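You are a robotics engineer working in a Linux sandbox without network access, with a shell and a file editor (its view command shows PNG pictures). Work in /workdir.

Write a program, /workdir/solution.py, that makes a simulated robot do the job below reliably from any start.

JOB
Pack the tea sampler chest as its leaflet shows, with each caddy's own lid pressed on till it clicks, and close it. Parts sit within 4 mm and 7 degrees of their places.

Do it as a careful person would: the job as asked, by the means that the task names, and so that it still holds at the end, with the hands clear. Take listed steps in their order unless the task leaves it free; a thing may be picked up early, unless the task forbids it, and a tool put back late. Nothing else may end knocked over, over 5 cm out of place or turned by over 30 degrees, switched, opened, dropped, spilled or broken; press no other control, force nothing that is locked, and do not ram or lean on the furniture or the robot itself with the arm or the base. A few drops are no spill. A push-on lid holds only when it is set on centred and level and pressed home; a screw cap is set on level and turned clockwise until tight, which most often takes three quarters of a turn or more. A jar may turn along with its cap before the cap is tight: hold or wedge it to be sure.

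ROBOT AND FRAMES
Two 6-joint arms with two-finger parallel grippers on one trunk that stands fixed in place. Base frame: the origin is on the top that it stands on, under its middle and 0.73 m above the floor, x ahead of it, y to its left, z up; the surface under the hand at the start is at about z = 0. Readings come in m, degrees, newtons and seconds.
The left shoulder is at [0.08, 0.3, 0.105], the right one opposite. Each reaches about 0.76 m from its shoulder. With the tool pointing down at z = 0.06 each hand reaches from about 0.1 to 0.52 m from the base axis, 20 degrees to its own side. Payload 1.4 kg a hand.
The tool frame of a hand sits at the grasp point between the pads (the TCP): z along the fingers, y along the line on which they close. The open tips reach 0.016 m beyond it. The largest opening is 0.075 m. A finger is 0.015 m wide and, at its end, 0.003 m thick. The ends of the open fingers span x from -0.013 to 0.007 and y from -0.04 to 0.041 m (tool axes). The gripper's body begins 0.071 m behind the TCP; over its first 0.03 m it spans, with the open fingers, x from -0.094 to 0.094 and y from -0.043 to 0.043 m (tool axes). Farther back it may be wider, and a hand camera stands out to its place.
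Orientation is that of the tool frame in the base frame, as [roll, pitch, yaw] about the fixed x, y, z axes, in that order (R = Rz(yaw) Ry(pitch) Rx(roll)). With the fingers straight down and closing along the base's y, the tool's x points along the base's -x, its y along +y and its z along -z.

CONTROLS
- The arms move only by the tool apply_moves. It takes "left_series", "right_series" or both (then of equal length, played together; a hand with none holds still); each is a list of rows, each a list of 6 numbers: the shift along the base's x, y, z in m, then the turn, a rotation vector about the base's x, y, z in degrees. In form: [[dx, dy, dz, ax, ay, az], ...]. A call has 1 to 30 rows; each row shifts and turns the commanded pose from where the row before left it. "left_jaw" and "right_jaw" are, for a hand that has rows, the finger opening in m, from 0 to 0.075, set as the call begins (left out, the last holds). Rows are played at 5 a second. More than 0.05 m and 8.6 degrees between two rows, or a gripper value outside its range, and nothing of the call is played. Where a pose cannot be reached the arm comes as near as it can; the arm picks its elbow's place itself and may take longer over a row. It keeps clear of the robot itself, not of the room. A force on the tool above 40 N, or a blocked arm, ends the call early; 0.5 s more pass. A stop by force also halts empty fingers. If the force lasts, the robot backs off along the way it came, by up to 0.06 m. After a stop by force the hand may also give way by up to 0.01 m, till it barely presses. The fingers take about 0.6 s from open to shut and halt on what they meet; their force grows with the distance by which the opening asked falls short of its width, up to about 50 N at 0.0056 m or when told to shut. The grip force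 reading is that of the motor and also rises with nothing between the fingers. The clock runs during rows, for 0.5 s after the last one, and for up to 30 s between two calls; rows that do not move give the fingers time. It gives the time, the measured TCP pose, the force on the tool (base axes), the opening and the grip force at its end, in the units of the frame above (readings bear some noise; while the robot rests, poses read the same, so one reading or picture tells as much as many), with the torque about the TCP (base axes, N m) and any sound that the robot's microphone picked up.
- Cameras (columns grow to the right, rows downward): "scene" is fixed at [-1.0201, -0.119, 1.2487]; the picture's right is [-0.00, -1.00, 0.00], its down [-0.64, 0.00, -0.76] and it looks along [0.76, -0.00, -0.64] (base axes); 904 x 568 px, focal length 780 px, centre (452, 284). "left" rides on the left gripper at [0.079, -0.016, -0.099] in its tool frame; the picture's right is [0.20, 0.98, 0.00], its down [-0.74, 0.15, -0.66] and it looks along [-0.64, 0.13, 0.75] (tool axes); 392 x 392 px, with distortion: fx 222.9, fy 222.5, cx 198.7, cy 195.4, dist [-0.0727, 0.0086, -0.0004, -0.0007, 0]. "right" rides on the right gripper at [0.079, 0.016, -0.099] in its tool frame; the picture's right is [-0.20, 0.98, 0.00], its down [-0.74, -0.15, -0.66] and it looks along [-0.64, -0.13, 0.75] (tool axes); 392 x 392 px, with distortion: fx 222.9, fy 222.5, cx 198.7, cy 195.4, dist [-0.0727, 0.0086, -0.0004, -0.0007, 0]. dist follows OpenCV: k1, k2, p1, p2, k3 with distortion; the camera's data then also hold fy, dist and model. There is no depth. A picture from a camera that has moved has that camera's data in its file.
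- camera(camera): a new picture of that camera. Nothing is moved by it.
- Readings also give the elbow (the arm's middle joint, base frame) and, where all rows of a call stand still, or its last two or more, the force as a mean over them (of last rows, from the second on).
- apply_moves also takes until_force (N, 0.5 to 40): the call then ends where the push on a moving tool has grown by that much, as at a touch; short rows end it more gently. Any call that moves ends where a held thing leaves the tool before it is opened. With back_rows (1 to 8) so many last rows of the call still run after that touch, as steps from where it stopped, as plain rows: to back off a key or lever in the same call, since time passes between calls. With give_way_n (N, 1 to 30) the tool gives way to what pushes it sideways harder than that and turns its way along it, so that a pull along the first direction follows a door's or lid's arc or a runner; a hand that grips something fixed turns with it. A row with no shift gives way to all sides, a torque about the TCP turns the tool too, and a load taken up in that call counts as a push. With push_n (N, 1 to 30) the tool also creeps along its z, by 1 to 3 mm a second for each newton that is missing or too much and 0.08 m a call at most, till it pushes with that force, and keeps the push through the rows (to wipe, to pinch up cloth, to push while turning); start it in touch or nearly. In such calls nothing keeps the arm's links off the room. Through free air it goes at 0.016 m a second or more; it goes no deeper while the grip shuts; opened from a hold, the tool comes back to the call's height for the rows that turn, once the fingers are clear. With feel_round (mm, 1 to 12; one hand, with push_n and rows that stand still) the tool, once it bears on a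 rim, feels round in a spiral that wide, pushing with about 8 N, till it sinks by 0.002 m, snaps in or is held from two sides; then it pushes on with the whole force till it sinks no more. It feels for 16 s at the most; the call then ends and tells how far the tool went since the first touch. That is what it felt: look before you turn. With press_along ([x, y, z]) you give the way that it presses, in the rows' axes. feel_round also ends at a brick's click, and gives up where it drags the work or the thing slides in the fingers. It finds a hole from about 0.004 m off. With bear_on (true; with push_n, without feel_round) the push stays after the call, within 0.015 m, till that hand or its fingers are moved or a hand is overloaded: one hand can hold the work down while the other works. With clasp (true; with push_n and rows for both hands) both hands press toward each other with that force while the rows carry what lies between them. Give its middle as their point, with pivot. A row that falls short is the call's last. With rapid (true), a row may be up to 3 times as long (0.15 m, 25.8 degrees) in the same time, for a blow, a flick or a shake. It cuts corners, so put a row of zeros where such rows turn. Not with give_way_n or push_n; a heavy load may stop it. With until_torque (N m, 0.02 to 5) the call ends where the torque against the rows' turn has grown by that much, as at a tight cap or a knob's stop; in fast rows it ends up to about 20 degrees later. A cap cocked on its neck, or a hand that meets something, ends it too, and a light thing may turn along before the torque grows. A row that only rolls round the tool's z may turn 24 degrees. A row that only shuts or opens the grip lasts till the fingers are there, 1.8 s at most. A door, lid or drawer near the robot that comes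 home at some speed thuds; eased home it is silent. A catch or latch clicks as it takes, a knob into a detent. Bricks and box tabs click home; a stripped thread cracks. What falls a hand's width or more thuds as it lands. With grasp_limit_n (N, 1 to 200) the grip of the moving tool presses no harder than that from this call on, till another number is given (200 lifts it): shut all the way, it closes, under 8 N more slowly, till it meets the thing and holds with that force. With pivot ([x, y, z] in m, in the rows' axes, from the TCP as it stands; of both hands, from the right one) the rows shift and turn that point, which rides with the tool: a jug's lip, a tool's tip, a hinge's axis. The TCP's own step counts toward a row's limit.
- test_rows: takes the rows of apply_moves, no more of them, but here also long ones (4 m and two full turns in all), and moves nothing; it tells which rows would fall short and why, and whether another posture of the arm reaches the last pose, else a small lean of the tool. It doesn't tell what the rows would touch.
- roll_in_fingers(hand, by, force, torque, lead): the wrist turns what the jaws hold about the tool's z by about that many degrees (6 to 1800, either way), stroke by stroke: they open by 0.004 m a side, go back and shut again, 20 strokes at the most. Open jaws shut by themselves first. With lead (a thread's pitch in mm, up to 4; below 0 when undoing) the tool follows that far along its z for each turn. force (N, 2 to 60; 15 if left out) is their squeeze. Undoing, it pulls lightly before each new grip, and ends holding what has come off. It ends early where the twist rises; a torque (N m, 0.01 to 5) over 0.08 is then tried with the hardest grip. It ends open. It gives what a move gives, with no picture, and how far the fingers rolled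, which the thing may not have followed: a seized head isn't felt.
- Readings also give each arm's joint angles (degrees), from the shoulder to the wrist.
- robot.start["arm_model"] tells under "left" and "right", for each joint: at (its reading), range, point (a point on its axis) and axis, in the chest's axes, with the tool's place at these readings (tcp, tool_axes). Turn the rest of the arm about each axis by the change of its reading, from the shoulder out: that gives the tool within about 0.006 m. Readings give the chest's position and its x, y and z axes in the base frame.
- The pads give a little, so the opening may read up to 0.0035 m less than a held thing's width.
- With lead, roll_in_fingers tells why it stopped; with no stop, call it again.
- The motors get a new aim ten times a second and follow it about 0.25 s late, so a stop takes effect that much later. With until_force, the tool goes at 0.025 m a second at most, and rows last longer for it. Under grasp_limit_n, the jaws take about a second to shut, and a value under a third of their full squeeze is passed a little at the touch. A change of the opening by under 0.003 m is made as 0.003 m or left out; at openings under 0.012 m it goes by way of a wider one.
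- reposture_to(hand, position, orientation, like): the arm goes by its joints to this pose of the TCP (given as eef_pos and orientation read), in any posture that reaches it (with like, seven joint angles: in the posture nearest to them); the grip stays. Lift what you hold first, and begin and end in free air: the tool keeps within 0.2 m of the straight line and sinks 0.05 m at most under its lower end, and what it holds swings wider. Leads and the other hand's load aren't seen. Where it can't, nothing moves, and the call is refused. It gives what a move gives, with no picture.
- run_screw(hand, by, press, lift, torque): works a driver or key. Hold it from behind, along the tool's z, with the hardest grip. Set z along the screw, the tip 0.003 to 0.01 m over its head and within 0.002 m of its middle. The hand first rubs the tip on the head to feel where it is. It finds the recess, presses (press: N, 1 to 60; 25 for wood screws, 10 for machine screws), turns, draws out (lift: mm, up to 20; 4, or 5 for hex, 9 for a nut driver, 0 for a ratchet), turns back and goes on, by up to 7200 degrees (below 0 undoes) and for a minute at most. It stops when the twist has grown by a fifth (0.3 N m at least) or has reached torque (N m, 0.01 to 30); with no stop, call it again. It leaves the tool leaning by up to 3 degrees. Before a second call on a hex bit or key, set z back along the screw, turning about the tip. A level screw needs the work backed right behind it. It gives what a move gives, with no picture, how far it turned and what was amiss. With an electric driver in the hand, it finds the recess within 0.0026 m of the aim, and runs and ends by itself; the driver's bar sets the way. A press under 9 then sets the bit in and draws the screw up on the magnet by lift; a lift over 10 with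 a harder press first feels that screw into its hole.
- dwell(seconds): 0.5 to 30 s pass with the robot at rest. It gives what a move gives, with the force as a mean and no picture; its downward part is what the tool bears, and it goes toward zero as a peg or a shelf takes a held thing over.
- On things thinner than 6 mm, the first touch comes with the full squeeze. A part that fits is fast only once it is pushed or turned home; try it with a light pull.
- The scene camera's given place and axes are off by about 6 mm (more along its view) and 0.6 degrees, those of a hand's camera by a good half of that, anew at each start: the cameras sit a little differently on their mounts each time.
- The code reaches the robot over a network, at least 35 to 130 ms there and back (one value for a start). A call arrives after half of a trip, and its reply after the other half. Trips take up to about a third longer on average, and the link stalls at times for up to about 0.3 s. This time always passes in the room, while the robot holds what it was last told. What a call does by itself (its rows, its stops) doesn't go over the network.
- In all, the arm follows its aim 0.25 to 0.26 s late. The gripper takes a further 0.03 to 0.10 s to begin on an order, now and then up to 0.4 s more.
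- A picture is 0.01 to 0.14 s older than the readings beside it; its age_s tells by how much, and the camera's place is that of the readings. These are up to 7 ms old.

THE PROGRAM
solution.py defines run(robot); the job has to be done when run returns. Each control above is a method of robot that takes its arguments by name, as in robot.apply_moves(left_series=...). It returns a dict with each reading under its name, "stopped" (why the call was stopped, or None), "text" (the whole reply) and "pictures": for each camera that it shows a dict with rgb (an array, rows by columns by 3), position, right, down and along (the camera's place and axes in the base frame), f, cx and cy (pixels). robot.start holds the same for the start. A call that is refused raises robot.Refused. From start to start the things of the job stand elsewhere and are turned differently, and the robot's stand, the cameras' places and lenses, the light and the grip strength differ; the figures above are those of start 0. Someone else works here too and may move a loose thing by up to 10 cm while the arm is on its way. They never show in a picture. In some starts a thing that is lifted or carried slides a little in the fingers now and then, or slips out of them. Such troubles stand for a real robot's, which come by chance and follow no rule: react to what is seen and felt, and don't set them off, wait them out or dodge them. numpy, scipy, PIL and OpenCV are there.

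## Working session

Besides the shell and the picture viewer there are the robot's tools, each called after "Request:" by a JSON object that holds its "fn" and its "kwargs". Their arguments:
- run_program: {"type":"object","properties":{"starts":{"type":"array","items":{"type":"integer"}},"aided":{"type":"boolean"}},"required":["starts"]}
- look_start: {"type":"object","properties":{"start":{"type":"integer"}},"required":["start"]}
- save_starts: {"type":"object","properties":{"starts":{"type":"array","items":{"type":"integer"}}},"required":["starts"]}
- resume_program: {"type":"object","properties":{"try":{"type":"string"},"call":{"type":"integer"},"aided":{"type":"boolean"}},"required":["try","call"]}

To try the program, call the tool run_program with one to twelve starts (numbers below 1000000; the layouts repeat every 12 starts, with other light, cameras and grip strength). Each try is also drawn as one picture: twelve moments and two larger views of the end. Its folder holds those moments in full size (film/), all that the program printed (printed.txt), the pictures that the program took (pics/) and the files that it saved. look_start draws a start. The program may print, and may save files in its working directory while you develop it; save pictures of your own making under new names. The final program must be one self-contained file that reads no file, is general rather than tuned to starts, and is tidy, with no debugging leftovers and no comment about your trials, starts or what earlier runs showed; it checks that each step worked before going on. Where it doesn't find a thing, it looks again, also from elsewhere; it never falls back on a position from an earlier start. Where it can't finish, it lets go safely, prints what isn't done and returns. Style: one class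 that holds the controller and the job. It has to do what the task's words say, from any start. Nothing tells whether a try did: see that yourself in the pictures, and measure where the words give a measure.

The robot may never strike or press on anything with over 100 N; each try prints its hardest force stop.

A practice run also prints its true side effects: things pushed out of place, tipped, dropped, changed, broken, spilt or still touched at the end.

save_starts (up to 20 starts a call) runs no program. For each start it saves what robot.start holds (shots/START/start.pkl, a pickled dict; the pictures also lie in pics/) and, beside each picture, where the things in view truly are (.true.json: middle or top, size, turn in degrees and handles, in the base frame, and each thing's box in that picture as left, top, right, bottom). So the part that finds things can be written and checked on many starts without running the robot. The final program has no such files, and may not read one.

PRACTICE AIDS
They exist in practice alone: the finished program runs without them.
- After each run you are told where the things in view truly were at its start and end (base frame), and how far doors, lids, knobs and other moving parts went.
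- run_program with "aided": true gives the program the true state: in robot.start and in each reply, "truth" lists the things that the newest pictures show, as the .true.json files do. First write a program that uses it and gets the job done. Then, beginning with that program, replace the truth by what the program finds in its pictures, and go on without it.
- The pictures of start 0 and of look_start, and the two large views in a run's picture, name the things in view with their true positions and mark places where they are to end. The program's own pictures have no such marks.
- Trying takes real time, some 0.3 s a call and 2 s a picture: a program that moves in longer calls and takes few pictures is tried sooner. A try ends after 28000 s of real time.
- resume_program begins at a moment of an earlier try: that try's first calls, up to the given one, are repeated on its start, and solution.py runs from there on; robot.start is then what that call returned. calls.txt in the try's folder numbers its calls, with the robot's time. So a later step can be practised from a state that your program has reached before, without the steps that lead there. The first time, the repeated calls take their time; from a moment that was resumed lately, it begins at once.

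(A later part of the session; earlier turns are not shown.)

```bash
cd /workdir && sed -n 420,800p packer.py
```

```text
    def moved_edges(self, edges, pose):
        directions = edges[:, 3:9] @ np.kron(np.eye(2), pose[:3, :3].T)
        return np.c_[self.carry(pose, edges[:, :3]), directions, edges[:, 9:]]

    def block(self, x, y, bottom, top, cue, rounding=0.0):
        """A quarter of the outline of an upright block with these half widths."""
        x, y, bottom, top = x - rounding, y - rounding, bottom + rounding, top - rounding
        rows = [self.edge((x, y, bottom), (x, y, top), (1, 1, 0), cue, rounding)]
        for z, up in ((bottom, -1), (top, 1)):
            rows += [self.edge((0, y, z), (x, y, z), (0, 1, up), cue, rounding),
                     self.edge((x, 0, z), (x, y, z), (1, 0, up), cue, rounding)]
        return np.vstack(rows)

    @staticmethod
    def solid(points):
        """The planes that bound the hull of these points."""
        return np.unique(ConvexHull(np.multiply(points, MM)).equations.round(7), axis=0)

    def shape(self, edges, boxes, drums=()):
        """A thing that is symmetric in x and y, from the edges and boxes of one quarter."""
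        flips = [(x, y) for x in (1, -1) for y in (1, -1)]
        edges = np.vstack([np.vstack(edges) * ([x, y, 1] * 3 + [1, 1]) for x, y in flips])
        corners = {frozenset((x * i, y * j, k) for i in (x0 or -x1, x1) for j in (y0 or -y1, y1) for k in z)
                   for x0, x1, y0, y1, *z in boxes for x, y in flips}
        hulls = [sorted(points) for points in corners]
        hulls += [[(radius * np.cos(angle), radius * np.sin(angle), k)
                   for angle in np.arange(12) * np.pi / 6 for k in z] for radius, *z in drums]
        return SimpleNamespace(edges=edges, solids=[self.solid(points) for points in hulls],
                               hulls=[np.vstack(hulls) * MM], size=np.vstack(hulls).max(0) * MM)

    def chest_shape(self):
        """A dark box with a pale liner, whose slots take the dividers."""
        x, y, top, rim, floor, slot = D['lx'], D['ly'], 40, D['rim'], D['floor'], D['slot']
        in_x, in_y = x - D['t'], y - D['t']
        edges = [self.block(85, 59.5, 0, rim, DARK),
                 self.edge((x, slot, top), (x, in_y, top), (1, 0, 0), PALE),
                 self.edge((in_x, slot, top), (in_x, in_y, top), (-1, 0, 0), PALE),
                 self.edge((in_x, slot, floor), (in_x, in_y, floor), (0, 0, -1), PALE, spacing=7),
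                 self.edge((in_x, slot, floor), (in_x, slot, top), (0, -1, 0), PALE),
                 self.edge((in_x, slot, top), (x, slot, top), (0, -1, 0), PALE)]
        for first, last, side in ((0, 25.5 - slot, 1), (in_x, 25.5 + slot, -1)):
            edges += [self.edge((first, y, top), (last, y, top), (0, 1, 0), PALE),
                      self.edge((first, in_y, top), (last, in_y, top), (0, -1, 0), PALE),
                      self.edge((first, in_y, floor), (last, in_y, floor), (0, 0, -1), PALE, spacing=7),
                      self.edge((last, in_y, floor), (last, in_y, top), (side, 0, 0), PALE),
                      self.edge((last, in_y, top), (last, y, top), (side, 0, 0), PALE)]
        return self.shape(edges, [(x, 85, 0, 59.5, 0, rim), (0, 85, y, 59.5, 0, rim),
                                  (0, 85, 0, 59.5, 0, floor), (in_x, x, slot, y, floor, top),
                                  (0, 25.5 - slot, in_y, y, floor, top),
                                  (25.5 + slot, x, in_y, y, floor, top)])

    def divider_shape(self, x):
        """A board on edge with this half length; the long one has two notches in its top."""
        y, top, notch = D['dt'], D['dh'], D['notch']
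        spans = [(0, x)] if x < 60 else [(0, 25.5 - notch), (x, 25.5 + notch)]
        edges = [self.edge((x, -y, top), (x, y, top), (1, 0, 0), PALE, spacing=1.5)]
        for first, last in spans:
            edges += [self.edge((first, y, top), (last, y, top), (0, 1, 0), PALE, spacing=2.5),
                      self.edge((last, -y, top), (last, y, top), (last - first, 0, 0), PALE, spacing=1.5)]
        edges += [self.edge((x, y, 0), (x, y, top), (1, 1, 0), STEP, 0),
                  self.edge((notch, y, 0), (x, y, 0), (0, 1, -1), STEP, 0, spacing=5)]
        return self.shape(edges, [(0, x, 0, y, 0, top)])

    def board_shape(self, x):
        """A divider in any posture: the border and notches of a face; a thin flange hides the other face."""
        y, top, notch = D['dt'], D['dh'], D['notch']
        sides, mouth = ([(notch, -1)], 0) if x < 60 else ([(25.5 - notch, 1), (25.5 + notch, -1)], top)
        edges = [self.edge((0, y, top), (x, y, top), (0, 1, 1), BORDER),
                 self.edge((0, y, 0), (x, y, 0), (0, 1, -1), BORDER),
                 self.edge((x, y, 0), (x, y, top), (1, 1, 0), BORDER)]
        edges += [self.edge((side, y, mouth), (side, y, top / 2), (out, 0, 0), PALE, spacing=1.5)
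                  for side, out in sides]
        shape = self.shape(edges, [(0, x, 0, y, 0, top)])
        shape.solids.append(self.box((-x - 3, x + 3), (-0.3, 0.3), (-3, top + 3)))
        return shape

    def caddy_shape(self, dark_print):
        """A square tin with a round neck; each side shows a leaf in a frame."""
        half, body, frame, low, high = D['cw'], D['ch'], D['lw'], D['l0'], D['l1']
        line, patch = (DARK_LINE, DARK) if dark_print else (PALE_LINE, PALE)
        edges = [self.block(half, half, 0, body, PAINT, D['cr']), self.arc(D['fr'], D['nh'], (1, 0), DARK)]
        boxes = [(0, half, 0, frame + 1, low - 1, high + 1), (0, frame + 1, 0, half, low - 1, high + 1),
                 (0, half - 1.5, 0, half - 1.5, 1.5, body - 1)]
        shape = self.shape(edges, boxes, [(D['nr'], body - 1, D['nh'])])
        label = np.vstack([self.outline(half, [(-frame, low), (frame, low), (frame, high), (-frame, high)], line, 3.5),
                           self.outline(half, LEAF, patch, 1.7)])
        for quarter in range(4):
            shape.edges = np.vstack([shape.edges, self.moved_edges(label, self.flat(yaw=quarter * np.pi / 2))])
        return shape

    def lid_shape(self):
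        """A round cap with a thin ring on its top."""
        radius, top, rounding = D['cap'], D['caph'], D['capr']
        edges = [self.arc(radius - rounding, top - rounding, (1, 1), PAINT, rounding),
                 self.arc(radius, 0, (1, -1), PAINT, 0), self.arc(D['ring'], top, (1, 0), LINE),
                 self.edge((0, 0, 0), (0, 0, top), (1, 1, 0), PAINT, radius), self.arc(D['lin'], 0, (1, 0), DARK)]
        return self.shape(edges, [], [(radius - 0.5, 0, top)])

    def cover_shape(self):
        """A dark frame with two windows and a handle on the bar between them."""
        x, y, top, in_x, in_y, bar, wall = D['vx'], D['vy'], D['vh'], D['wx'], D['wy'], D['bar'], D['vw']
        edges = [self.block(x, y, 0, top, DARK),
                 self.edge((0, in_y, top), (in_x, in_y, top), (0, -1, 0), STEP),
                 self.edge((0, bar, top), (in_x, bar, top), (0, 1, 0), STEP),
                 self.edge((in_x, bar, top), (in_x, in_y, top), (-1, 0, 0), STEP),
                 self.edge((0, y - wall, 0), (x - wall, y - wall, 0), (0, -1, -1), DARK, 0),
                 self.edge((x - wall, 0, 0), (x - wall, y - wall, 0), (-1, 0, -1), DARK, 0),
                 self.block(D['hx'], D['hy'], top, D['hh'], STEP, 1.0)]
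        return self.shape(edges, [(x - wall, x, 0, y, 0, top), (0, x, y - wall, y, 0, top), (0, x, 0, bar, top - 5, top),
                                  (in_x, x, 0, y, top - 5, top), (0, x, in_y, y, top - 5, top),
                                  (0, D['hx'] - 0.5, 0, D['hy'] - 0.5, top, D['hh'] - 0.5)])

    def jaws_shape(self, gap):
        """The two fingers and the gripper's body in the tool frame."""
        y, tip = gap / MM / 2 + D['fg'], D['fz']
        inner_tip, inner_root = (-D['f0'], y, tip - 3), (-D['f0'] - 53 * D['fs'], y + D['fi'], tip - 56)
        outer_tip, outer_bend = (D['f1'], y + D['ft'], tip - 2), (D['fn'], y + D['fo'], -11.5)
        edges = np.vstack([self.edge(inner_tip, inner_root, (-1, -1, 1), DARK, spacing=2),
                           self.edge(outer_tip, outer_bend, (0, 1, 0), DARK, spacing=1.5),
                           self.edge((D['f1'], y, tip), (D['f1'], y + D['ft'], tip), (0, 0, 1), DARK, spacing=1),
                           self.edge((-D['f0'], y, tip), (D['f1'], y, tip), (0, -1, 1), DARK, spacing=2)])
        finger = np.array([inner_tip, inner_root, outer_tip, outer_bend, (-5.5, y, tip), (5.5, y, tip),
                           (5.5, y, -46), (-8.7, y + 36, -46), (-47, y + 36, -46)])
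        body = [(x, side, z) for x in (-60, 8) for side in (-94, 94) for z in (-110, -62)]
        return SimpleNamespace(edges=np.vstack([edges, edges * ([1, -1, 1] * 3 + [1, 1])]),
                               hulls=[finger * MM, finger * [1, -1, 1] * MM],
                               solids=[self.solid(points) for points in (finger, finger * [1, -1, 1], body)])

    # ------------------------------------------------------------------ what is known

    def add_unknowns(self, values, spread):
        slot = slice(len(self.state), len(self.state) + len(values))
        self.state = np.r_[self.state, values]
        self.covariance = np.pad(self.covariance, (0, len(values)))
        self.covariance[slot, slot] = np.diag(np.square(spread))
        return slot

    def add_thing(self, name, kind, shape, colour='black'):
        thing = SimpleNamespace(name=name, kind=kind, shape=shape, colour=colour, parent=None, base=None, fallen=False,
                                rest=5 * MM if kind == 'divider' else 0.0, handhold=17 * MM if name == 'short divider' else 0.0,
                                slot=self.add_unknowns(np.zeros(6), np.zeros(6)))
        self.things.append(thing)
        return thing

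    def frame(self, owner, state=None):
        """The pose of a thing or of an arm's tool; that of the table for None."""
        state = self.state if state is None else state
        if owner is None:
            return np.eye(4)
        if hasattr(owner, 'joints'):
            return self.tool(owner, calibration=state[owner.slot])
        return self.frame(owner.parent, state) @ owner.base @ self.motion(state[owner.slot])

    def attach(self, thing, parent, base, spread):
        """Notes that a thing has this pose on a parent, give or take spread (mm and degrees)."""
        thing.parent, thing.base = parent, base
        self.state[thing.slot] = self.covariance[thing.slot] = self.covariance[:, thing.slot] = 0
        self.loosen(thing, spread)

    def loosen(self, thing, spread):
        self.covariance[thing.slot, thing.slot] += self.variance(spread)

    @staticmethod
    def variance(spread, frame=np.eye(4)):
        """The covariance of shifts and turns (mm, degrees) that are made in a frame."""
        axes = frame[:3, :3]
        effects = np.block([[axes, np.cross(frame[:3, 3], axes, axis=0)], [0 * axes, axes]]) * spread * MM_DEG
        return effects @ effects.T

    def camera_pose(self, arm, state=None):
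        state = self.state if state is None else state
        return self.frame(arm, state) @ self.mount(arm, state[arm.slot])

    def seen_from(self, arm, thing, state=None):
        """A thing's pose in the frame of an arm's camera."""
        return inv(self.camera_pose(arm, state)) @ self.frame(thing, state)

    def sensitivity(self, arm, thing, state):
        """How a thing's pose before the camera changes with each unknown."""
        result, here = np.zeros((6, len(state))), inv(self.seen_from(arm, thing, state))
        indices, owner = set(np.r_[arm.slot]), thing
        while owner is not None:
            indices.update(np.r_[owner.slot])
            owner = getattr(owner, 'parent', None)
        for index in indices:
            changed = state.copy()
            changed[index] += 1e-5
            step = here @ self.seen_from(arm, thing, changed) / 1e-5
            result[:, index] = np.r_[step[:3, 3], step[2, 1], step[0, 2], step[1, 0]]
        return result

    def absorb(self, arm, thing, fit):
        """Updates all unknowns by a fitted pose, as an iterated Kalman filter."""
        state = self.state
        for _ in range(3):
            rows = self.sensitivity(arm, thing, state)
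            miss = self.vector(inv(self.seen_from(arm, thing, state)) @ fit.pose) + rows @ (state - self.state)
            shared = self.covariance @ rows.T
            weight = inv(np.eye(6) + fit.information @ (rows @ shared + self.variance(KINDS[thing.kind].error)))
            state = self.state + shared @ weight @ (fit.information @ miss - fit.slope)
            if norm(miss[3:]) < DEG and norm(miss[:3]) < 4 * MM:
                break
        self.state = state
        self.covariance -= shared @ weight @ fit.information @ shared.T
        self.covariance = (self.covariance + self.covariance.T) / 2

    # ------------------------------------------------------------------ pictures

    def take_picture(self, arm):
        picture = self.robot.camera(camera=arm.side)['pictures'][arm.side]
        kept = 0.9 * np.exp(-norm(arm.joints - arm.last_look) / (25 * DEG))
        arm.last_look, local = arm.joints, slice(arm.slot.stop - 6, arm.slot.stop)
        self.state[local] *= kept
        self.covariance[local] *= kept
        self.covariance[:, local] *= kept
        self.covariance[local, local] += (1 - kept**2) * np.diag(CALIBRATION_SPREAD[-6:]**2)
        arm = SimpleNamespace(**vars(arm))
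        jaws = SimpleNamespace(kind='jaws', shape=self.jaws_shape(arm.gap), colour='black',
                               parent=arm, base=np.eye(4), slot=self.nothing)
        rgb = cv2.GaussianBlur(picture['rgb'].astype(np.float32), (0, 0), 0.6)
        tones, cast = self.tone(rgb[:len(rgb) * 2 // 3:4, ::4]), np.zeros(3)
        for _ in range(2):
            table = self.nearest_surface(tones - cast) < 2
            if table.mean() > 0.1:
                cast = np.median(tones[table], axis=0) - self.tone(TABLE)
        return SimpleNamespace(arm=arm, jaws=jaws, rgb=rgb, cast=cast, surfaces=None, lens=picture['dist'],
                               focal=np.array([picture['f'], picture['fy']]),
                               centre=np.array([picture['cx'], picture['cy']]) - 0.5)

    @staticmethod
    def tone(rgb):
        """Colours on a scale on which light and shade count little."""
        logs = np.log(rgb + 10)
        return logs - 0.65 * logs.mean(-1, keepdims=True)

    def nearest_surface(self, tones):
        return norm(tones[..., None, :] - self.tone(np.array(list(SURFACES.values()))), axis=-1).argmin(-1)

    @staticmethod
    def project(view, points):
        depth = np.maximum(points[..., 2], 1e-3)
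        x, y = points[..., 0] / depth, points[..., 1] / depth
        square = np.minimum(x * x + y * y, 4)
        k1, k2, p1, p2, _ = view.lens
        scale = 1 + k1 * square + k2 * square**2 + 2 * p1 * y + 2 * p2 * x
        return np.stack([x * scale + p2 * square, y * scale + p1 * square], -1) * view.focal + view.centre

    @staticmethod
    def inside(view, pixels):
        return ((pixels > 3) & (pixels < np.array(view.rgb.shape[1::-1]) - 4)).all(-1)

    @staticmethod
    def sample(view, pixels):
        return cv2.remap(view.rgb, pixels.astype(np.float32), None, cv2.INTER_CUBIC,
                         borderMode=cv2.BORDER_REPLICATE).clip(0)

    @staticmethod
    def placed_solids(shape, pose, margin):
        return [planes @ inv(pose) - [0, 0, 0, margin] for planes in shape.solids]

    @staticmethod
    def rides_on(thing, holder):
        while thing is not None and thing is not holder:
            thing = getattr(thing, 'parent', None)
        return thing is not None

    def assembly(self, thing):
        """The shape of a thing with what rides on it: dividers add their edges, all else only hides."""
        edges, solids = [thing.shape.edges], list(thing.shape.solids)
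        for rider in self.things:
            if self.rides_on(rider.parent, thing):
                pose = inv(self.frame(thing)) @ self.frame(rider)
                solids += self.placed_solids(rider.shape, pose, 0 if rider.kind == 'divider' else MM)
                if rider.kind == 'divider':
                    edges.append(self.moved_edges(rider.shape.edges, pose))
        return SimpleNamespace(edges=np.vstack(edges), solids=solids)

    def obstacles(self, view, thing):
        """The solids, in the camera's frame, that may hide a thing."""
        solids, camera = [], self.camera_pose(view.arm)
        for other in self.things + [view.jaws]:
            if other.base is not None and not self.rides_on(other, thing):
                solids += self.placed_solids(other.shape, inv(camera) @ self.frame(other),
                                             2 * MM if other is view.jaws else 0.5 * MM)
        if thing.kind == 'divider' and thing.parent is None and not thing.fallen:
            solids.append(np.array([[0, 0, 1, -RACK_HEIGHT]]) @ camera)
        return solids

    @staticmethod
    def hidden(points, solids):
        """Which points have a solid between themselves and the camera."""
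        planes = np.vstack(solids)
        firsts = np.cumsum([0] + [len(solid) for solid in solids[:-1]])
        slopes = points @ planes[:, :3].T + 1e-12
        crossings = -planes[:, 3] / slopes
        entries = np.maximum.reduceat(np.where(slopes < 0, crossings, 0).clip(0), firsts, axis=1)
        exits = np.minimum.reduceat(np.where(slopes > 0, crossings, 1).clip(None, 1), firsts, axis=1)
        return (entries < exits).any(1)

    def visible_edges(self, view, shape, pose, obstacles):
        """A shape's edge points that the picture shows, with their tangents, outward normals and cues."""
        edges, rotation = shape.edges, pose[:3, :3]
        points, tangents = self.carry(pose, edges[:, :3]), edges[:, 3:6] @ rotation.T
        normals = np.cross(tangents, points)
        normals /= norm(normals, axis=1)[:, None]
        facing = (normals * (edges[:, 6:9] @ rotation.T)).sum(1)
        normals *= np.sign(facing)[:, None]
        points += edges[:, 9:10].clip(0) * normals
        least = np.where(edges[:, 9] >= 0, 0.707, np.where(edges[:, 10] >= PALE_LINE, 0.3, 0.15))
        shown = (abs(facing) > least) & self.inside(view, self.project(view, points))
        solids = obstacles + self.placed_solids(shape, pose, -0.2 * MM)
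        if solids:
            shown[shown] = ~self.hidden(points[shown], solids)
        return points[shown], tangents[shown], normals[shown], edges[shown, 10].astype(int)

    def find_edges(self, view, shape, colour, pose, obstacles, reach):
        """Searches across each visible edge, reach pixels to either side.

        Returns how far outside of the model each was found, how that changes with the pose,
        and how clear it is.
        """
        points, tangents, normals, cues = self.visible_edges(view, shape, pose, obstacles)
        if not len(points):
            return np.zeros(0), np.zeros((0, 6)), np.zeros(0)
        pixels = self.project(view, points)
        lens = np.stack([self.project(view, points + step) - pixels for step in 1e-5 * np.eye(3)], -1) / 1e-5
        along = np.einsum('nij,nj->ni', lens, tangents)
        along /= norm(along, axis=1)[:, None]
        across = along[:, ::-1] * [-1, 1]
        across *= np.sign(np.einsum('ni,nij,nj->n', across, lens, normals))[:, None]
        steps = np.arange(-reach - 4, reach + 4.1, 0.5)
        grid = pixels[:, None] + steps[:, None] * across[:, None]
        profile = sum(self.sample(view, grid + side * along[:, None]) for side in (-1.3, 0, 1.3)) / 3
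        tones, steps = self.tone(profile) - view.cast, steps[8:-8]

        def at(shift, series=profile):
            return series[:, int(7 + 2 * shift):][:, :len(steps) + 2]

        fall, ridge = at(-0.5) - at(0.5), (at(0) - (at(-2) + at(2)) / 2) / 2
        change = np.where(cues[:, None, None] >= PALE_LINE, ridge, fall)
        strength = norm(change, axis=2) / 3**0.5
        change /= at(0) + 10
        paler = change.sum(2) / (3**0.5 * norm(change, axis=2) + 1e-9)
        foreign = norm(tones - self.tone(np.array(PAINTS[colour])), axis=2)
        painted = ((np.minimum(at(1.5, foreign), at(3.5, foreign)) - at(-1.5, foreign))
                   / (norm(at(1.5, tones) - at(-1.5, tones), axis=2) + 1e-9))
        painted = -paler if colour == 'black' else painted + 0.2
        agreement = np.choose(cues[:, None], [paler, -paler, painted, 1, 1, paler, -paler, 1])
        clarity = strength * (1.5 * agreement - 0.3).clip(0, 1)
        before, middle, after = strength[:, :-2], strength[:, 1:-1], strength[:, 2:]
        clarity = clarity[:, 1:-1] * (middle >= before) * (middle >= after)
        best = np.arange(len(points)), np.argmax(clarity * np.exp(-0.5 * (steps / reach)**2), 1)
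        offsets = steps[best[1]] + 0.25 * (before - after)[best] / np.minimum((before - 2 * middle + after)[best], -1e-6)
        offsets -= 0.22 * np.sign(fall[:, 1:-1].sum(2)[best]) * (cues < PALE_LINE)

        gradients = np.einsum('ni,nij->nj', across, lens) @ pose[:3, :3]
        rows = np.c_[gradients, np.cross(self.carry(inv(pose), points), gradients)]
        weights = np.minimum(clarity[best] / 8, 1) * (clarity[best] > 1.8) * ((cues < STEP) | (reach < 6))
        return np.where(weights > 0, offsets, 0), rows, weights

    def fit_pose(self, view, thing, start, covariance, reaches, guess=np.zeros(6)):
        """Fits a thing's pose before the camera to the picture, from a start of this covariance."""
        pose, prior = start @ self.motion(guess), inv(covariance)
        shape, obstacles = self.assembly(thing), self.obstacles(view, thing)
        for reach in reaches:
            offsets, rows, clarity = self.find_edges(view, shape, thing.colour, pose, obstacles, reach)
            rows[:, 5] *= thing.kind != 'lid'
            drift, step = self.vector(inv(start) @ pose), np.zeros(6)
            for softness in (0.5, 0.3, 0.2, 0.2):
                misses = offsets - rows @ step
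                weighted = rows.T * clarity / (1 + (misses / (softness * reach))**2) / (0.25 * reach)**2
                step = np.linalg.solve(weighted @ rows + prior, weighted @ offsets - prior @ drift)
            pose = pose @ self.motion(step)
        misses = offsets - rows @ step
        matched = (clarity > 0) & (abs(misses) < max(0.9, 0.25 * reach))
        level = rows[:, :2] / (norm(rows[:, :3], axis=1)[:, None] + 1e-9)
        share = eigh(level[matched].T @ level[matched] + np.eye(2), level.T @ level + np.eye(2))[0][0]
        evidence = np.where(matched, clarity, -1) @ norm(rows[:, :3], axis=1) * 3.5 * MM
        return SimpleNamespace(view=view, pose=pose, information=weighted @ rows, slope=-weighted @ misses,
                               matched=matched.sum(), share=share, evidence=evidence,
```

```bash
cd /workdir && sed -n 800,1130p packer.py
```

```text
                               matched=matched.sum(), share=share, evidence=evidence,
                               surprise=(drift + step) @ prior @ (drift + step))

    # ------------------------------------------------------------------ finding things

    def uncovered(self, view, thing, things=None):
        """The pixels that show neither the gripper nor one of the known things, other than this one."""
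        mask = np.ones(view.rgb.shape[:2], np.uint8)
        mask[int(0.75 * len(mask)):] = 0
        for other in (things or self.things) + [view.jaws]:
            if other.base is not None and not self.rides_on(other, thing):
                for hull in other.shape.hulls:
                    points = self.carry(self.seen_from(view.arm, other), hull)
                    if points[:, 2].min() > 0.02:
                        cv2.fillConvexPoly(mask, cv2.convexHull(self.project(view, points).astype(np.int32)), 0)
        return cv2.erode(mask, np.ones((7, 7)))

    def surface(self, view, name):
        """The pixels whose colour is nearest to that of the named surface."""
        if view.surfaces is None:
            view.surfaces = self.nearest_surface(self.tone(view.rgb) - view.cast)
        return np.array([key.startswith(name) for key in SURFACES])[view.surfaces]

    def from_above(self, view, image, places, level):
        """What an image of this view shows at places on a level; zero far from the camera."""
        points = self.carry(inv(self.camera_pose(view.arm)), np.dstack([places, np.full(places.shape[:2], level)]))
        pixels = self.project(view, points).astype(np.float32)
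        return cv2.remap(image.astype(np.float32), pixels, None, cv2.INTER_LINEAR) * (norm(points, axis=2) < 0.45)

    @staticmethod
    def grid(half, cell):
        return cell * np.dstack(np.meshgrid(*[np.arange(-half, half + 1)] * 2))

    def match(self, mark, plan, yaws, cell):
        """How well a plan fits a map of marks at each place, and at which of the yaws it does best."""
        plan, scores = np.array(plan) * [MM, MM, MM, 1], []
        places = self.grid(int(norm(plan[0, :2]) / cell) + 1, cell)
        for yaw in yaws:
            signs = np.zeros(places.shape[:2])
            for *sizes, middle, sign in plan:
                signs[(abs(places @ self.turn(2, yaw)[:2, :2] - [0, middle]) < sizes).all(2)] = sign
            template = (signs > 0) / (signs > 0).sum() - (signs < 0) / (signs < 0).sum()
            scores.append(cv2.filter2D(mark, -1, template, borderType=cv2.BORDER_CONSTANT))
        return np.max(scores, 0), np.array(yaws)[np.argmax(scores, 0)]

    def match_packed(self, view, places, cell):
        """How well the colours of the packed caddies fit the chest at each place, and at which yaw."""
        shown, yaws = self.uncovered(view, self.chest), np.arange(0, 360, 4) * DEG
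        scores = np.zeros((len(yaws), *places.shape[:2]), np.float32)
        for colour, caddy in self.caddies.items():
            if caddy.parent is self.chest:
                mark = cv2.blur(self.from_above(view, self.surface(view, colour) * shown, places, 0.055), (22, 22))
                for score, yaw in zip(scores, yaws):
                    shift = self.turn(2, yaw)[1::-1, :2] @ CELLS[colour] * MM / cell
                    score += np.roll(mark, -shift.round().astype(int), (0, 1)) / 4
        return scores.max(0), yaws[scores.argmax(0)]

    def peaks(self, scores, yaws, places, height):
        """The poses at the best few places of a map of scores."""
        found = []
        while len(found) < 4 and scores.max() > 0.12:
            best = np.unravel_index(scores.argmax(), scores.shape)
            found.append(self.flat(*places[best], height, yaws[best]))
            scores[norm(places - places[best], axis=2) < 0.025] = 0
        return found

    def proposals(self, view, thing):
        """Table poses at which a view from above looks most like the thing."""
        kind, camera, cell = KINDS[thing.kind], self.camera_pose(view.arm), 2 * MM
        places = camera[:2, 3] + 0.12 * camera[:2, 2] / norm(camera[:2, 2]) + self.grid(150, cell)
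        marked = view.rgb.mean(2) if kind.mark == 'ridge' else self.surface(view, kind.mark or thing.colour)
        mark, shown, paper = (self.from_above(view, image, places, kind.level * MM)
                              for image in (marked, self.uncovered(view, thing), self.surface(view, 'paper')))
        if kind.mark == 'ridge':
            mark = cv2.morphologyEx(np.log(mark + 10), cv2.MORPH_TOPHAT, np.ones((5, 5))).clip(0, 0.25) / 0.25
        mark = np.where(shown > 0.5, mark, 0.3 if kind.mark else 0) * (cv2.blur(paper * shown, (45, 45)) < 0.3)
        yaws = np.arange(-90, 90, 4) * DEG if kind.mark else [0.0]
        found = self.peaks(*self.match(cv2.GaussianBlur(mark, (0, 0), 1), kind.plan, yaws, cell), places, thing.rest)
        if thing is self.chest:
            return found + self.peaks(*self.match_packed(view, places, cell), places, 0)[:2]
        if thing.kind == 'caddy':
            return [pose @ self.flat(yaw=turn * DEG) for pose in found for turn in range(0, 90, 18)]
        if thing.kind == 'divider':
            racked = [self.frame(other) for other in self.dividers if other.parent is None and other.base is not None]
            return [pose @ self.flat(y=groove * RACK_PITCH) for pose in racked[:1] + found[:3] for groove in range(-2, 3)]
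        return found

    def uncertainty(self, arm, thing):
        """The covariance of a thing's pose before the camera."""
        rows = self.sensitivity(arm, thing, self.state)
        return rows @ self.covariance @ rows.T + self.variance(KINDS[thing.kind].error)

    def nearest_turn(self, thing, pose, reference):
        """Of the poses in which the thing looks the same, that nearest to a reference."""
        step = 2 * np.pi / KINDS[thing.kind].turns
        return pose @ self.flat(yaw=step * round(self.yaw_of(inv(pose) @ reference) / step))

    def slack(self, thing):
        """The covariance of how a thing may have shifted unnoticed: on the table, in its seat, in the fingers."""
        pose = self.frame(thing)
        if thing.parent is None:
            return self.variance(RESTING, self.pose(pose[:3, :3].T))
        if hasattr(thing.parent, 'joints'):
            return self.variance(KINDS[thing.kind].slip, inv(pose) @ self.tool(thing.parent) @ self.flat(z=PINCH))
        return self.variance(SEATED)

    def track(self, view, thing, share=0.5):
        """Refines a thing's pose from a picture.  Tells whether it shows where it is expected."""
        start, covariance = self.seen_from(view.arm, thing), self.uncertainty(view.arm, thing)
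        slack = self.slack(thing)
        trials = [((3, 2, 2), np.zeros(6)), ((10, 7, 5, 3, 2, 2), np.zeros(6))]
        if thing is view.arm.held:
            down = np.r_[-self.frame(thing)[2, :3], 0, 0, 0]
            trials += [((4, 3, 2, 2), slide * MM * down) for slide in (3, 6, 9)]
        fits = [self.fit_pose(view, thing, start, covariance + slack, *trial) for trial in trials]
        fit = max(fits, key=lambda fit: fit.evidence - 6 * fit.surprise)
        if fit.matched < 20 or fit.share < share:
            return False
        if not self.agrees(fit, start, covariance):
            self.covariance[thing.slot, thing.slot] += slack
        self.absorb(view.arm, thing, fit)
        return True

    def agrees(self, fit, expected, covariance):
        pull = fit.information @ self.vector(inv(expected) @ fit.pose) - fit.slope
        pull = np.linalg.solve(np.eye(6) + fit.information @ covariance, pull)
        return pull @ covariance @ pull < 18

    def best_fit(self, view, thing):
        """The most convincing fit of a thing anywhere on the table in this picture, or None."""
        camera, fits = self.camera_pose(view.arm), []
        probe = SimpleNamespace(**{**vars(thing), 'parent': None, 'slot': self.nothing})
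        for probe.base in self.proposals(view, thing):
            if self.room(probe.base, np.array([[0, 0, 0.02, 0]]), self.fixtures) < 0:
                continue
            covariance = self.uncertainty(view.arm, probe) + self.variance(RESTING * [2, 2, 1, 1, 1, 2])
            start = inv(camera) @ (probe.base if thing.base is None
                                   else self.nearest_turn(thing, probe.base, self.frame(thing)))
            reaches = (6, 4, 3, 2, 2) if thing.kind == 'divider' else (16, 11, 7, 4, 3, 2, 2)
            fits.append(self.fit_pose(view, thing, start, covariance, reaches))
        fits = [fit for fit in fits if fit.share > 0.5 and fit.evidence > KINDS[thing.kind].proof]
        return max(fits, key=lambda fit: fit.evidence, default=None)

    def search(self, views, thing):
        """Seeks a thing all over some pictures.  Tells whether it was found."""
        fits = [fit for fit in (self.best_fit(view, thing) for view in views) if fit]
        if not fits:
            return False
        fit = max(fits, key=lambda fit: fit.evidence)
        arm = fit.view.arm
        if thing.base is None or not self.agrees(fit, self.seen_from(arm, thing), self.uncertainty(arm, thing)):
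            pose = self.camera_pose(arm) @ fit.pose
            self.attach(thing, None, self.flat(*pose[:2, 3], thing.rest, self.yaw_of(pose)), RESTING * [10, 10, 1, 1, 1, 5])
        self.absorb(arm, thing, fit)
        return True

    def tumbled_poses(self, view, thing):
        """Rough poses, in any posture and at any height, at which a view may show a fallen thing."""
        kind, camera, cell = KINDS[thing.kind], self.camera_pose(view.arm), 2 * MM
        places = camera[:2, 3] + 0.12 * camera[:2, 2] / norm(camera[:2, 2]) + self.grid(120, cell)
        shown = self.uncovered(view, thing, [other for other in self.things if other.kind == 'divider' == thing.kind
                                             or other.name.startswith(thing.colour)])
        poses = []
        if thing.kind == 'divider':
            light, half = np.log(view.rgb.mean(2) + 10), thing.shape.size[0] / MM
            rims = (cv2.morphologyEx(light, cv2.MORPH_GRADIENT, np.ones((3, 3))) / 0.1 - 0.3).clip(0, 1)
            for level, width in [(level, width) for level in (0.004, 0.018, 0.032, 0.046) for width in (17, 11)]:
                mark = cv2.GaussianBlur(self.from_above(view, np.where(shown, rims, 0.3), places, level), (0, 0), 0.8)
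                plan = [(half + 3, width + 2, 0, 1), (half - 3, width - 2, 0, 0), (half - 6, width - 5, 0, -1)]
                rolls = (-90, 90) if width == 17 else (-150, -120, -60, -30, 0, 30, 60, 120, 150, 180)
                poses += [pose @ self.motion([0, 0, 0, roll * DEG, 0, 0]) for roll in rolls for pose in
                          self.peaks(*self.match(mark, plan, np.arange(-90, 90, 4) * DEG, cell), places, level)]
        else:
            mark = self.from_above(view, self.surface(view, kind.mark or thing.colour) * shown, places, kind.level * MM)
            for peak in self.peaks(*self.match(mark, kind.plan, [0.0], cell), places, kind.level * MM)[:2]:
                ray = peak[:3, 3] - camera[:3, 3]
                for height in (0.02, 0.06):
                    middle = camera[:3, 3] + ray * (height - camera[2, 3]) / ray[2]
                    turns = Rotation.random(kind.postures, self.chance).as_matrix()
                    poses += [self.pose(turn, middle) for turn in (np.eye(3), FINGERS_DOWN, *turns)]
        return [pose @ self.flat(z=-thing.shape.size[2] / 2) for pose in poses]

    def settled(self, thing, pose):
        """The nearest pose in which a thing lies flat on the table or on the rack."""
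        middle = self.flat(z=thing.shape.size[2] / 2)
        axis = max((*pose[:3, :3].T, *-pose[:3, :3].T), key=lambda axis: axis[2])
        turn = np.cross(axis, [0, 0, 1]) / np.sinc(np.arccos(min(axis[2], 1)) / np.pi)
        pose = self.displaced(pose @ middle, np.r_[0, 0, 0, turn]) @ inv(middle)
        lowest = self.carry(pose, thing.shape.hulls[0])[:, 2].min()
        return self.raised(pose, RACK_HEIGHT * (lowest > RACK_HEIGHT / 2) - lowest)

    def weigh(self, views, thing, pose, spread):
        """Fits a pose, give or take spread in base axes, to several pictures in turn and sums up the evidence."""
        middle = self.pose(pose[:3, :3].T, [0, 0, thing.shape.size[2] / 2])
        covariance, evidence = self.variance(spread, middle), 0.0
        for view in views:
            camera, covariance = self.camera_pose(view.arm), covariance + self.variance(RELEASED, middle)
            fit = self.fit_pose(view, thing, inv(camera) @ pose, covariance, (5, 3, 2, 2))
            pose, covariance = camera @ fit.pose, inv(fit.information + inv(covariance))
            evidence += fit.evidence
        return SimpleNamespace(pose=pose, evidence=evidence)

    def rummage(self, views, thing):
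        """Seeks a fallen thing in any posture, by what several pictures agree on.  Tells whether it was found."""
        loose, claims = self.variance(TUMBLED, self.flat(z=thing.shape.size[2] / 2)), []
        for view in views:
            camera, order = self.camera_pose(view.arm), sorted(views, key=lambda other: other is not view)
            poses = [inv(camera) @ pose for pose in self.tumbled_poses(view, thing)]
            for reaches, kept in (((10, 7), 60), ((7, 5, 3, 2), 8)):
                fits = [self.fit_pose(view, thing, pose, loose, reaches) for pose in poses]
                poses = [fit.pose for fit in sorted(fits, key=lambda fit: -fit.evidence)[:kept]]
            for pose in poses:
                free = self.weigh(order, thing, camera @ pose, TUMBLED)
                level = self.weigh(order, thing, self.settled(thing, free.pose), RESTING)
                claims += [(free.evidence, free.pose, TUMBLED / 4),
                           (1.15 * level.evidence, self.settled(thing, level.pose), RESTING)]
        self.claims = claims
        evidence, pose, spread = max(claims, key=lambda claim: claim[0], default=(0, None, None))
        if evidence < 2 * KINDS[thing.kind].proof:
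            return False
        self.attach(thing, None, pose, np.zeros(6))
        self.covariance[thing.slot, thing.slot] += self.variance(spread, self.pose(pose[:3, :3].T))
        return sum(self.track(view, thing) for view in views) > 0

    def find_leaflet(self, views):
        """The pose of the middle of the leaflet's foot, with y to its back; None if it is not seen."""
        cell = 5 * MM
        places, votes = [0.4, 0] + self.grid(110, cell), 0
        for view in views:
            table = self.surface(view, 'table') | self.surface(view, 'shade')
            ballot = (self.surface(view, 'paper') - table * 1.0) * self.uncovered(view, None)
            votes = votes + self.from_above(view, ballot, places, 0)
        scores, yaws = self.match(votes.clip(-1, 1), LEAFLET_PLAN, np.arange(-180, 0, 2) * DEG, cell)
        best = np.unravel_index(scores.argmax(), scores.shape)
        return self.flat(*places[best], 0, yaws[best]) if scores[best] > 0.3 else None

    def plate_side(self, view):
        """Positive if the chest's brass plate is on the side noted as -y, negative if on the other."""
        pose = self.seen_from(view.arm, self.chest)
        side = -np.sign(pose[:3, 1] @ pose[:3, 3])
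        spots = np.array([(x, side * 59.5, z) for x in range(-72, 73, 4) for z in (11, 21)])
        points = self.carry(pose, spots * MM)
        pixels = self.project(view, points)
        shown = self.inside(view, pixels) & ~self.hidden(points, self.obstacles(view, self.chest))
        light = np.log(self.sample(view, pixels[None])[0, :, 1] + 10)
        plate, wood = light[shown & (abs(spots[:, 0]) < 29)], light[shown & (abs(spots[:, 0]) > 37)]
        if min(len(plate), len(wood)) < 8:
            return 0.0
        return -side * (np.median(plate) - np.median(wood) - 0.22)

    # ------------------------------------------------------------------ looking round

    def bearing(self, arm, pose):
        """A pose's direction (degrees, to the arm's inner side) and distance from the arm's foot."""
        x, y = pose[:2, 3] - arm.foot
        return arm.sign * np.arctan2(y, x) / DEG, np.hypot(x, y)

    def look_from(self, arm, pose):
        self.travel(arm, pose)
        return self.take_picture(arm)

    def sight(self, view, thing):
        """Finds a thing in a picture, where it is expected or elsewhere."""
        if thing is self.chest and view.arm.held is self.cover:
            if sum(self.track(view, part) for part in (thing, *self.lids.values())) > 1:
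                return True
        return thing.base is not None and self.track(view, thing) or self.search([view], thing)

    def locate(self, thing, arm=None):
        """Looks for a thing: round where it was last seen, then all over the table."""
        posts = [(self.arms[side], *post) for side in SURVEY for post in SURVEY[side]]
        if arm and thing.base is not None:
            azimuth, radius = self.bearing(arm, self.frame(thing))
            posts = [(arm, np.clip(azimuth + aside, *SWEEP[arm.side]), np.clip(radius - back, 0.16, 0.34), turn)
                     for aside, back, turn in ((0, 0.02, 0), (-15, 0.05, 30), (15, 0.05, -30))] + posts
        posts += [(*post[:3], turn) for turn in (-45, 45) for post in posts[-10:]]
        for looker, azimuth, radius, turn in posts:
            if not (arm and arm.held and looker is not arm):
                if self.sight(self.look_from(looker, self.post(looker, azimuth, radius, 0.14, turn)), thing):
                    return
        raise RuntimeError(f'the {thing.name} cannot be found')

    def calibrate_camera(self, arm):
        """Finds how the camera sits on its mount, by the fingers at two openings."""
        for opening in (0.03, 0.07):
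            view = self.take_picture(arm)
            self.track(view, view.jaws)
            self.set_jaw(arm, opening)

    def study_chest(self):
        """Looks at the chest from several sides, which calibrates the arm, and finds its front."""
        arm, front = self.right, 0.0
        for back, turn, height, tilt in CHEST_VIEWS:
            chest = self.frame(self.chest)
            across = chest[:3, 1] * np.sign(chest[:2, 1] @ (chest[:2, 3] - arm.foot))
            azimuth = self.bearing(arm, chest)[0] * DEG
            yaw = np.arctan2(across[1], across[0]) if turn is None else azimuth + turn * DEG
            view = self.look_from(arm, self.leaned(arm, self.hand_pose(
                chest[:3, 3] - back * across + [0, 0, height], yaw, tilt * DEG)))
            if not self.sight(view, self.chest):
                self.locate(self.chest, arm)
            elif turn is None:
                front += self.plate_side(view)
        if front < 0:
            self.attach(self.chest, None, self.frame(self.chest) @ self.flat(yaw=np.pi), RESTING)

    def survey(self):
        """Calibrates the arms and notes where everything stands."""
        self.calibrate_camera(self.left)
        self.park(self.left)
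        self.calibrate_camera(self.right)
        self.locate(self.chest)
        self.study_chest()
        views = [self.look_from(self.right, self.post(self.right, azimuth, radius, 0.14, turn))
                 for azimuth, radius, turn in SURVEY['right']]
        leaflet = self.find_leaflet(views)
        if leaflet is not None:
            lean = self.motion([0, 0, 0, -LEAFLET_LEAN, 0, 0])
            self.fixtures += [self.box((-215, 215), (0, 300), (0, 300)) @ inv(leaflet @ lean),
                              self.box((-900, 900), (WALL_BEHIND, 900), (0, 900)) @ inv(leaflet)]
        missing = [thing for thing in self.things[1:] if not self.search(views, thing)]
        if any(thing.kind == 'caddy' for thing in missing):
            views = [self.look_from(self.left, self.post(self.left, azimuth, radius, 0.14, turn))
                     for azimuth, radius, turn in SURVEY['left']]
            missing = [thing for thing in missing if not self.search(views, thing)]
        for thing in missing:
            self.locate(thing)
        for divider in self.dividers:
            self.fixtures.append(self.box((-90, 90), (-20, 20), (-5, 9)) @ inv(self.frame(divider)))

    # ------------------------------------------------------------------ room for the hand
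```

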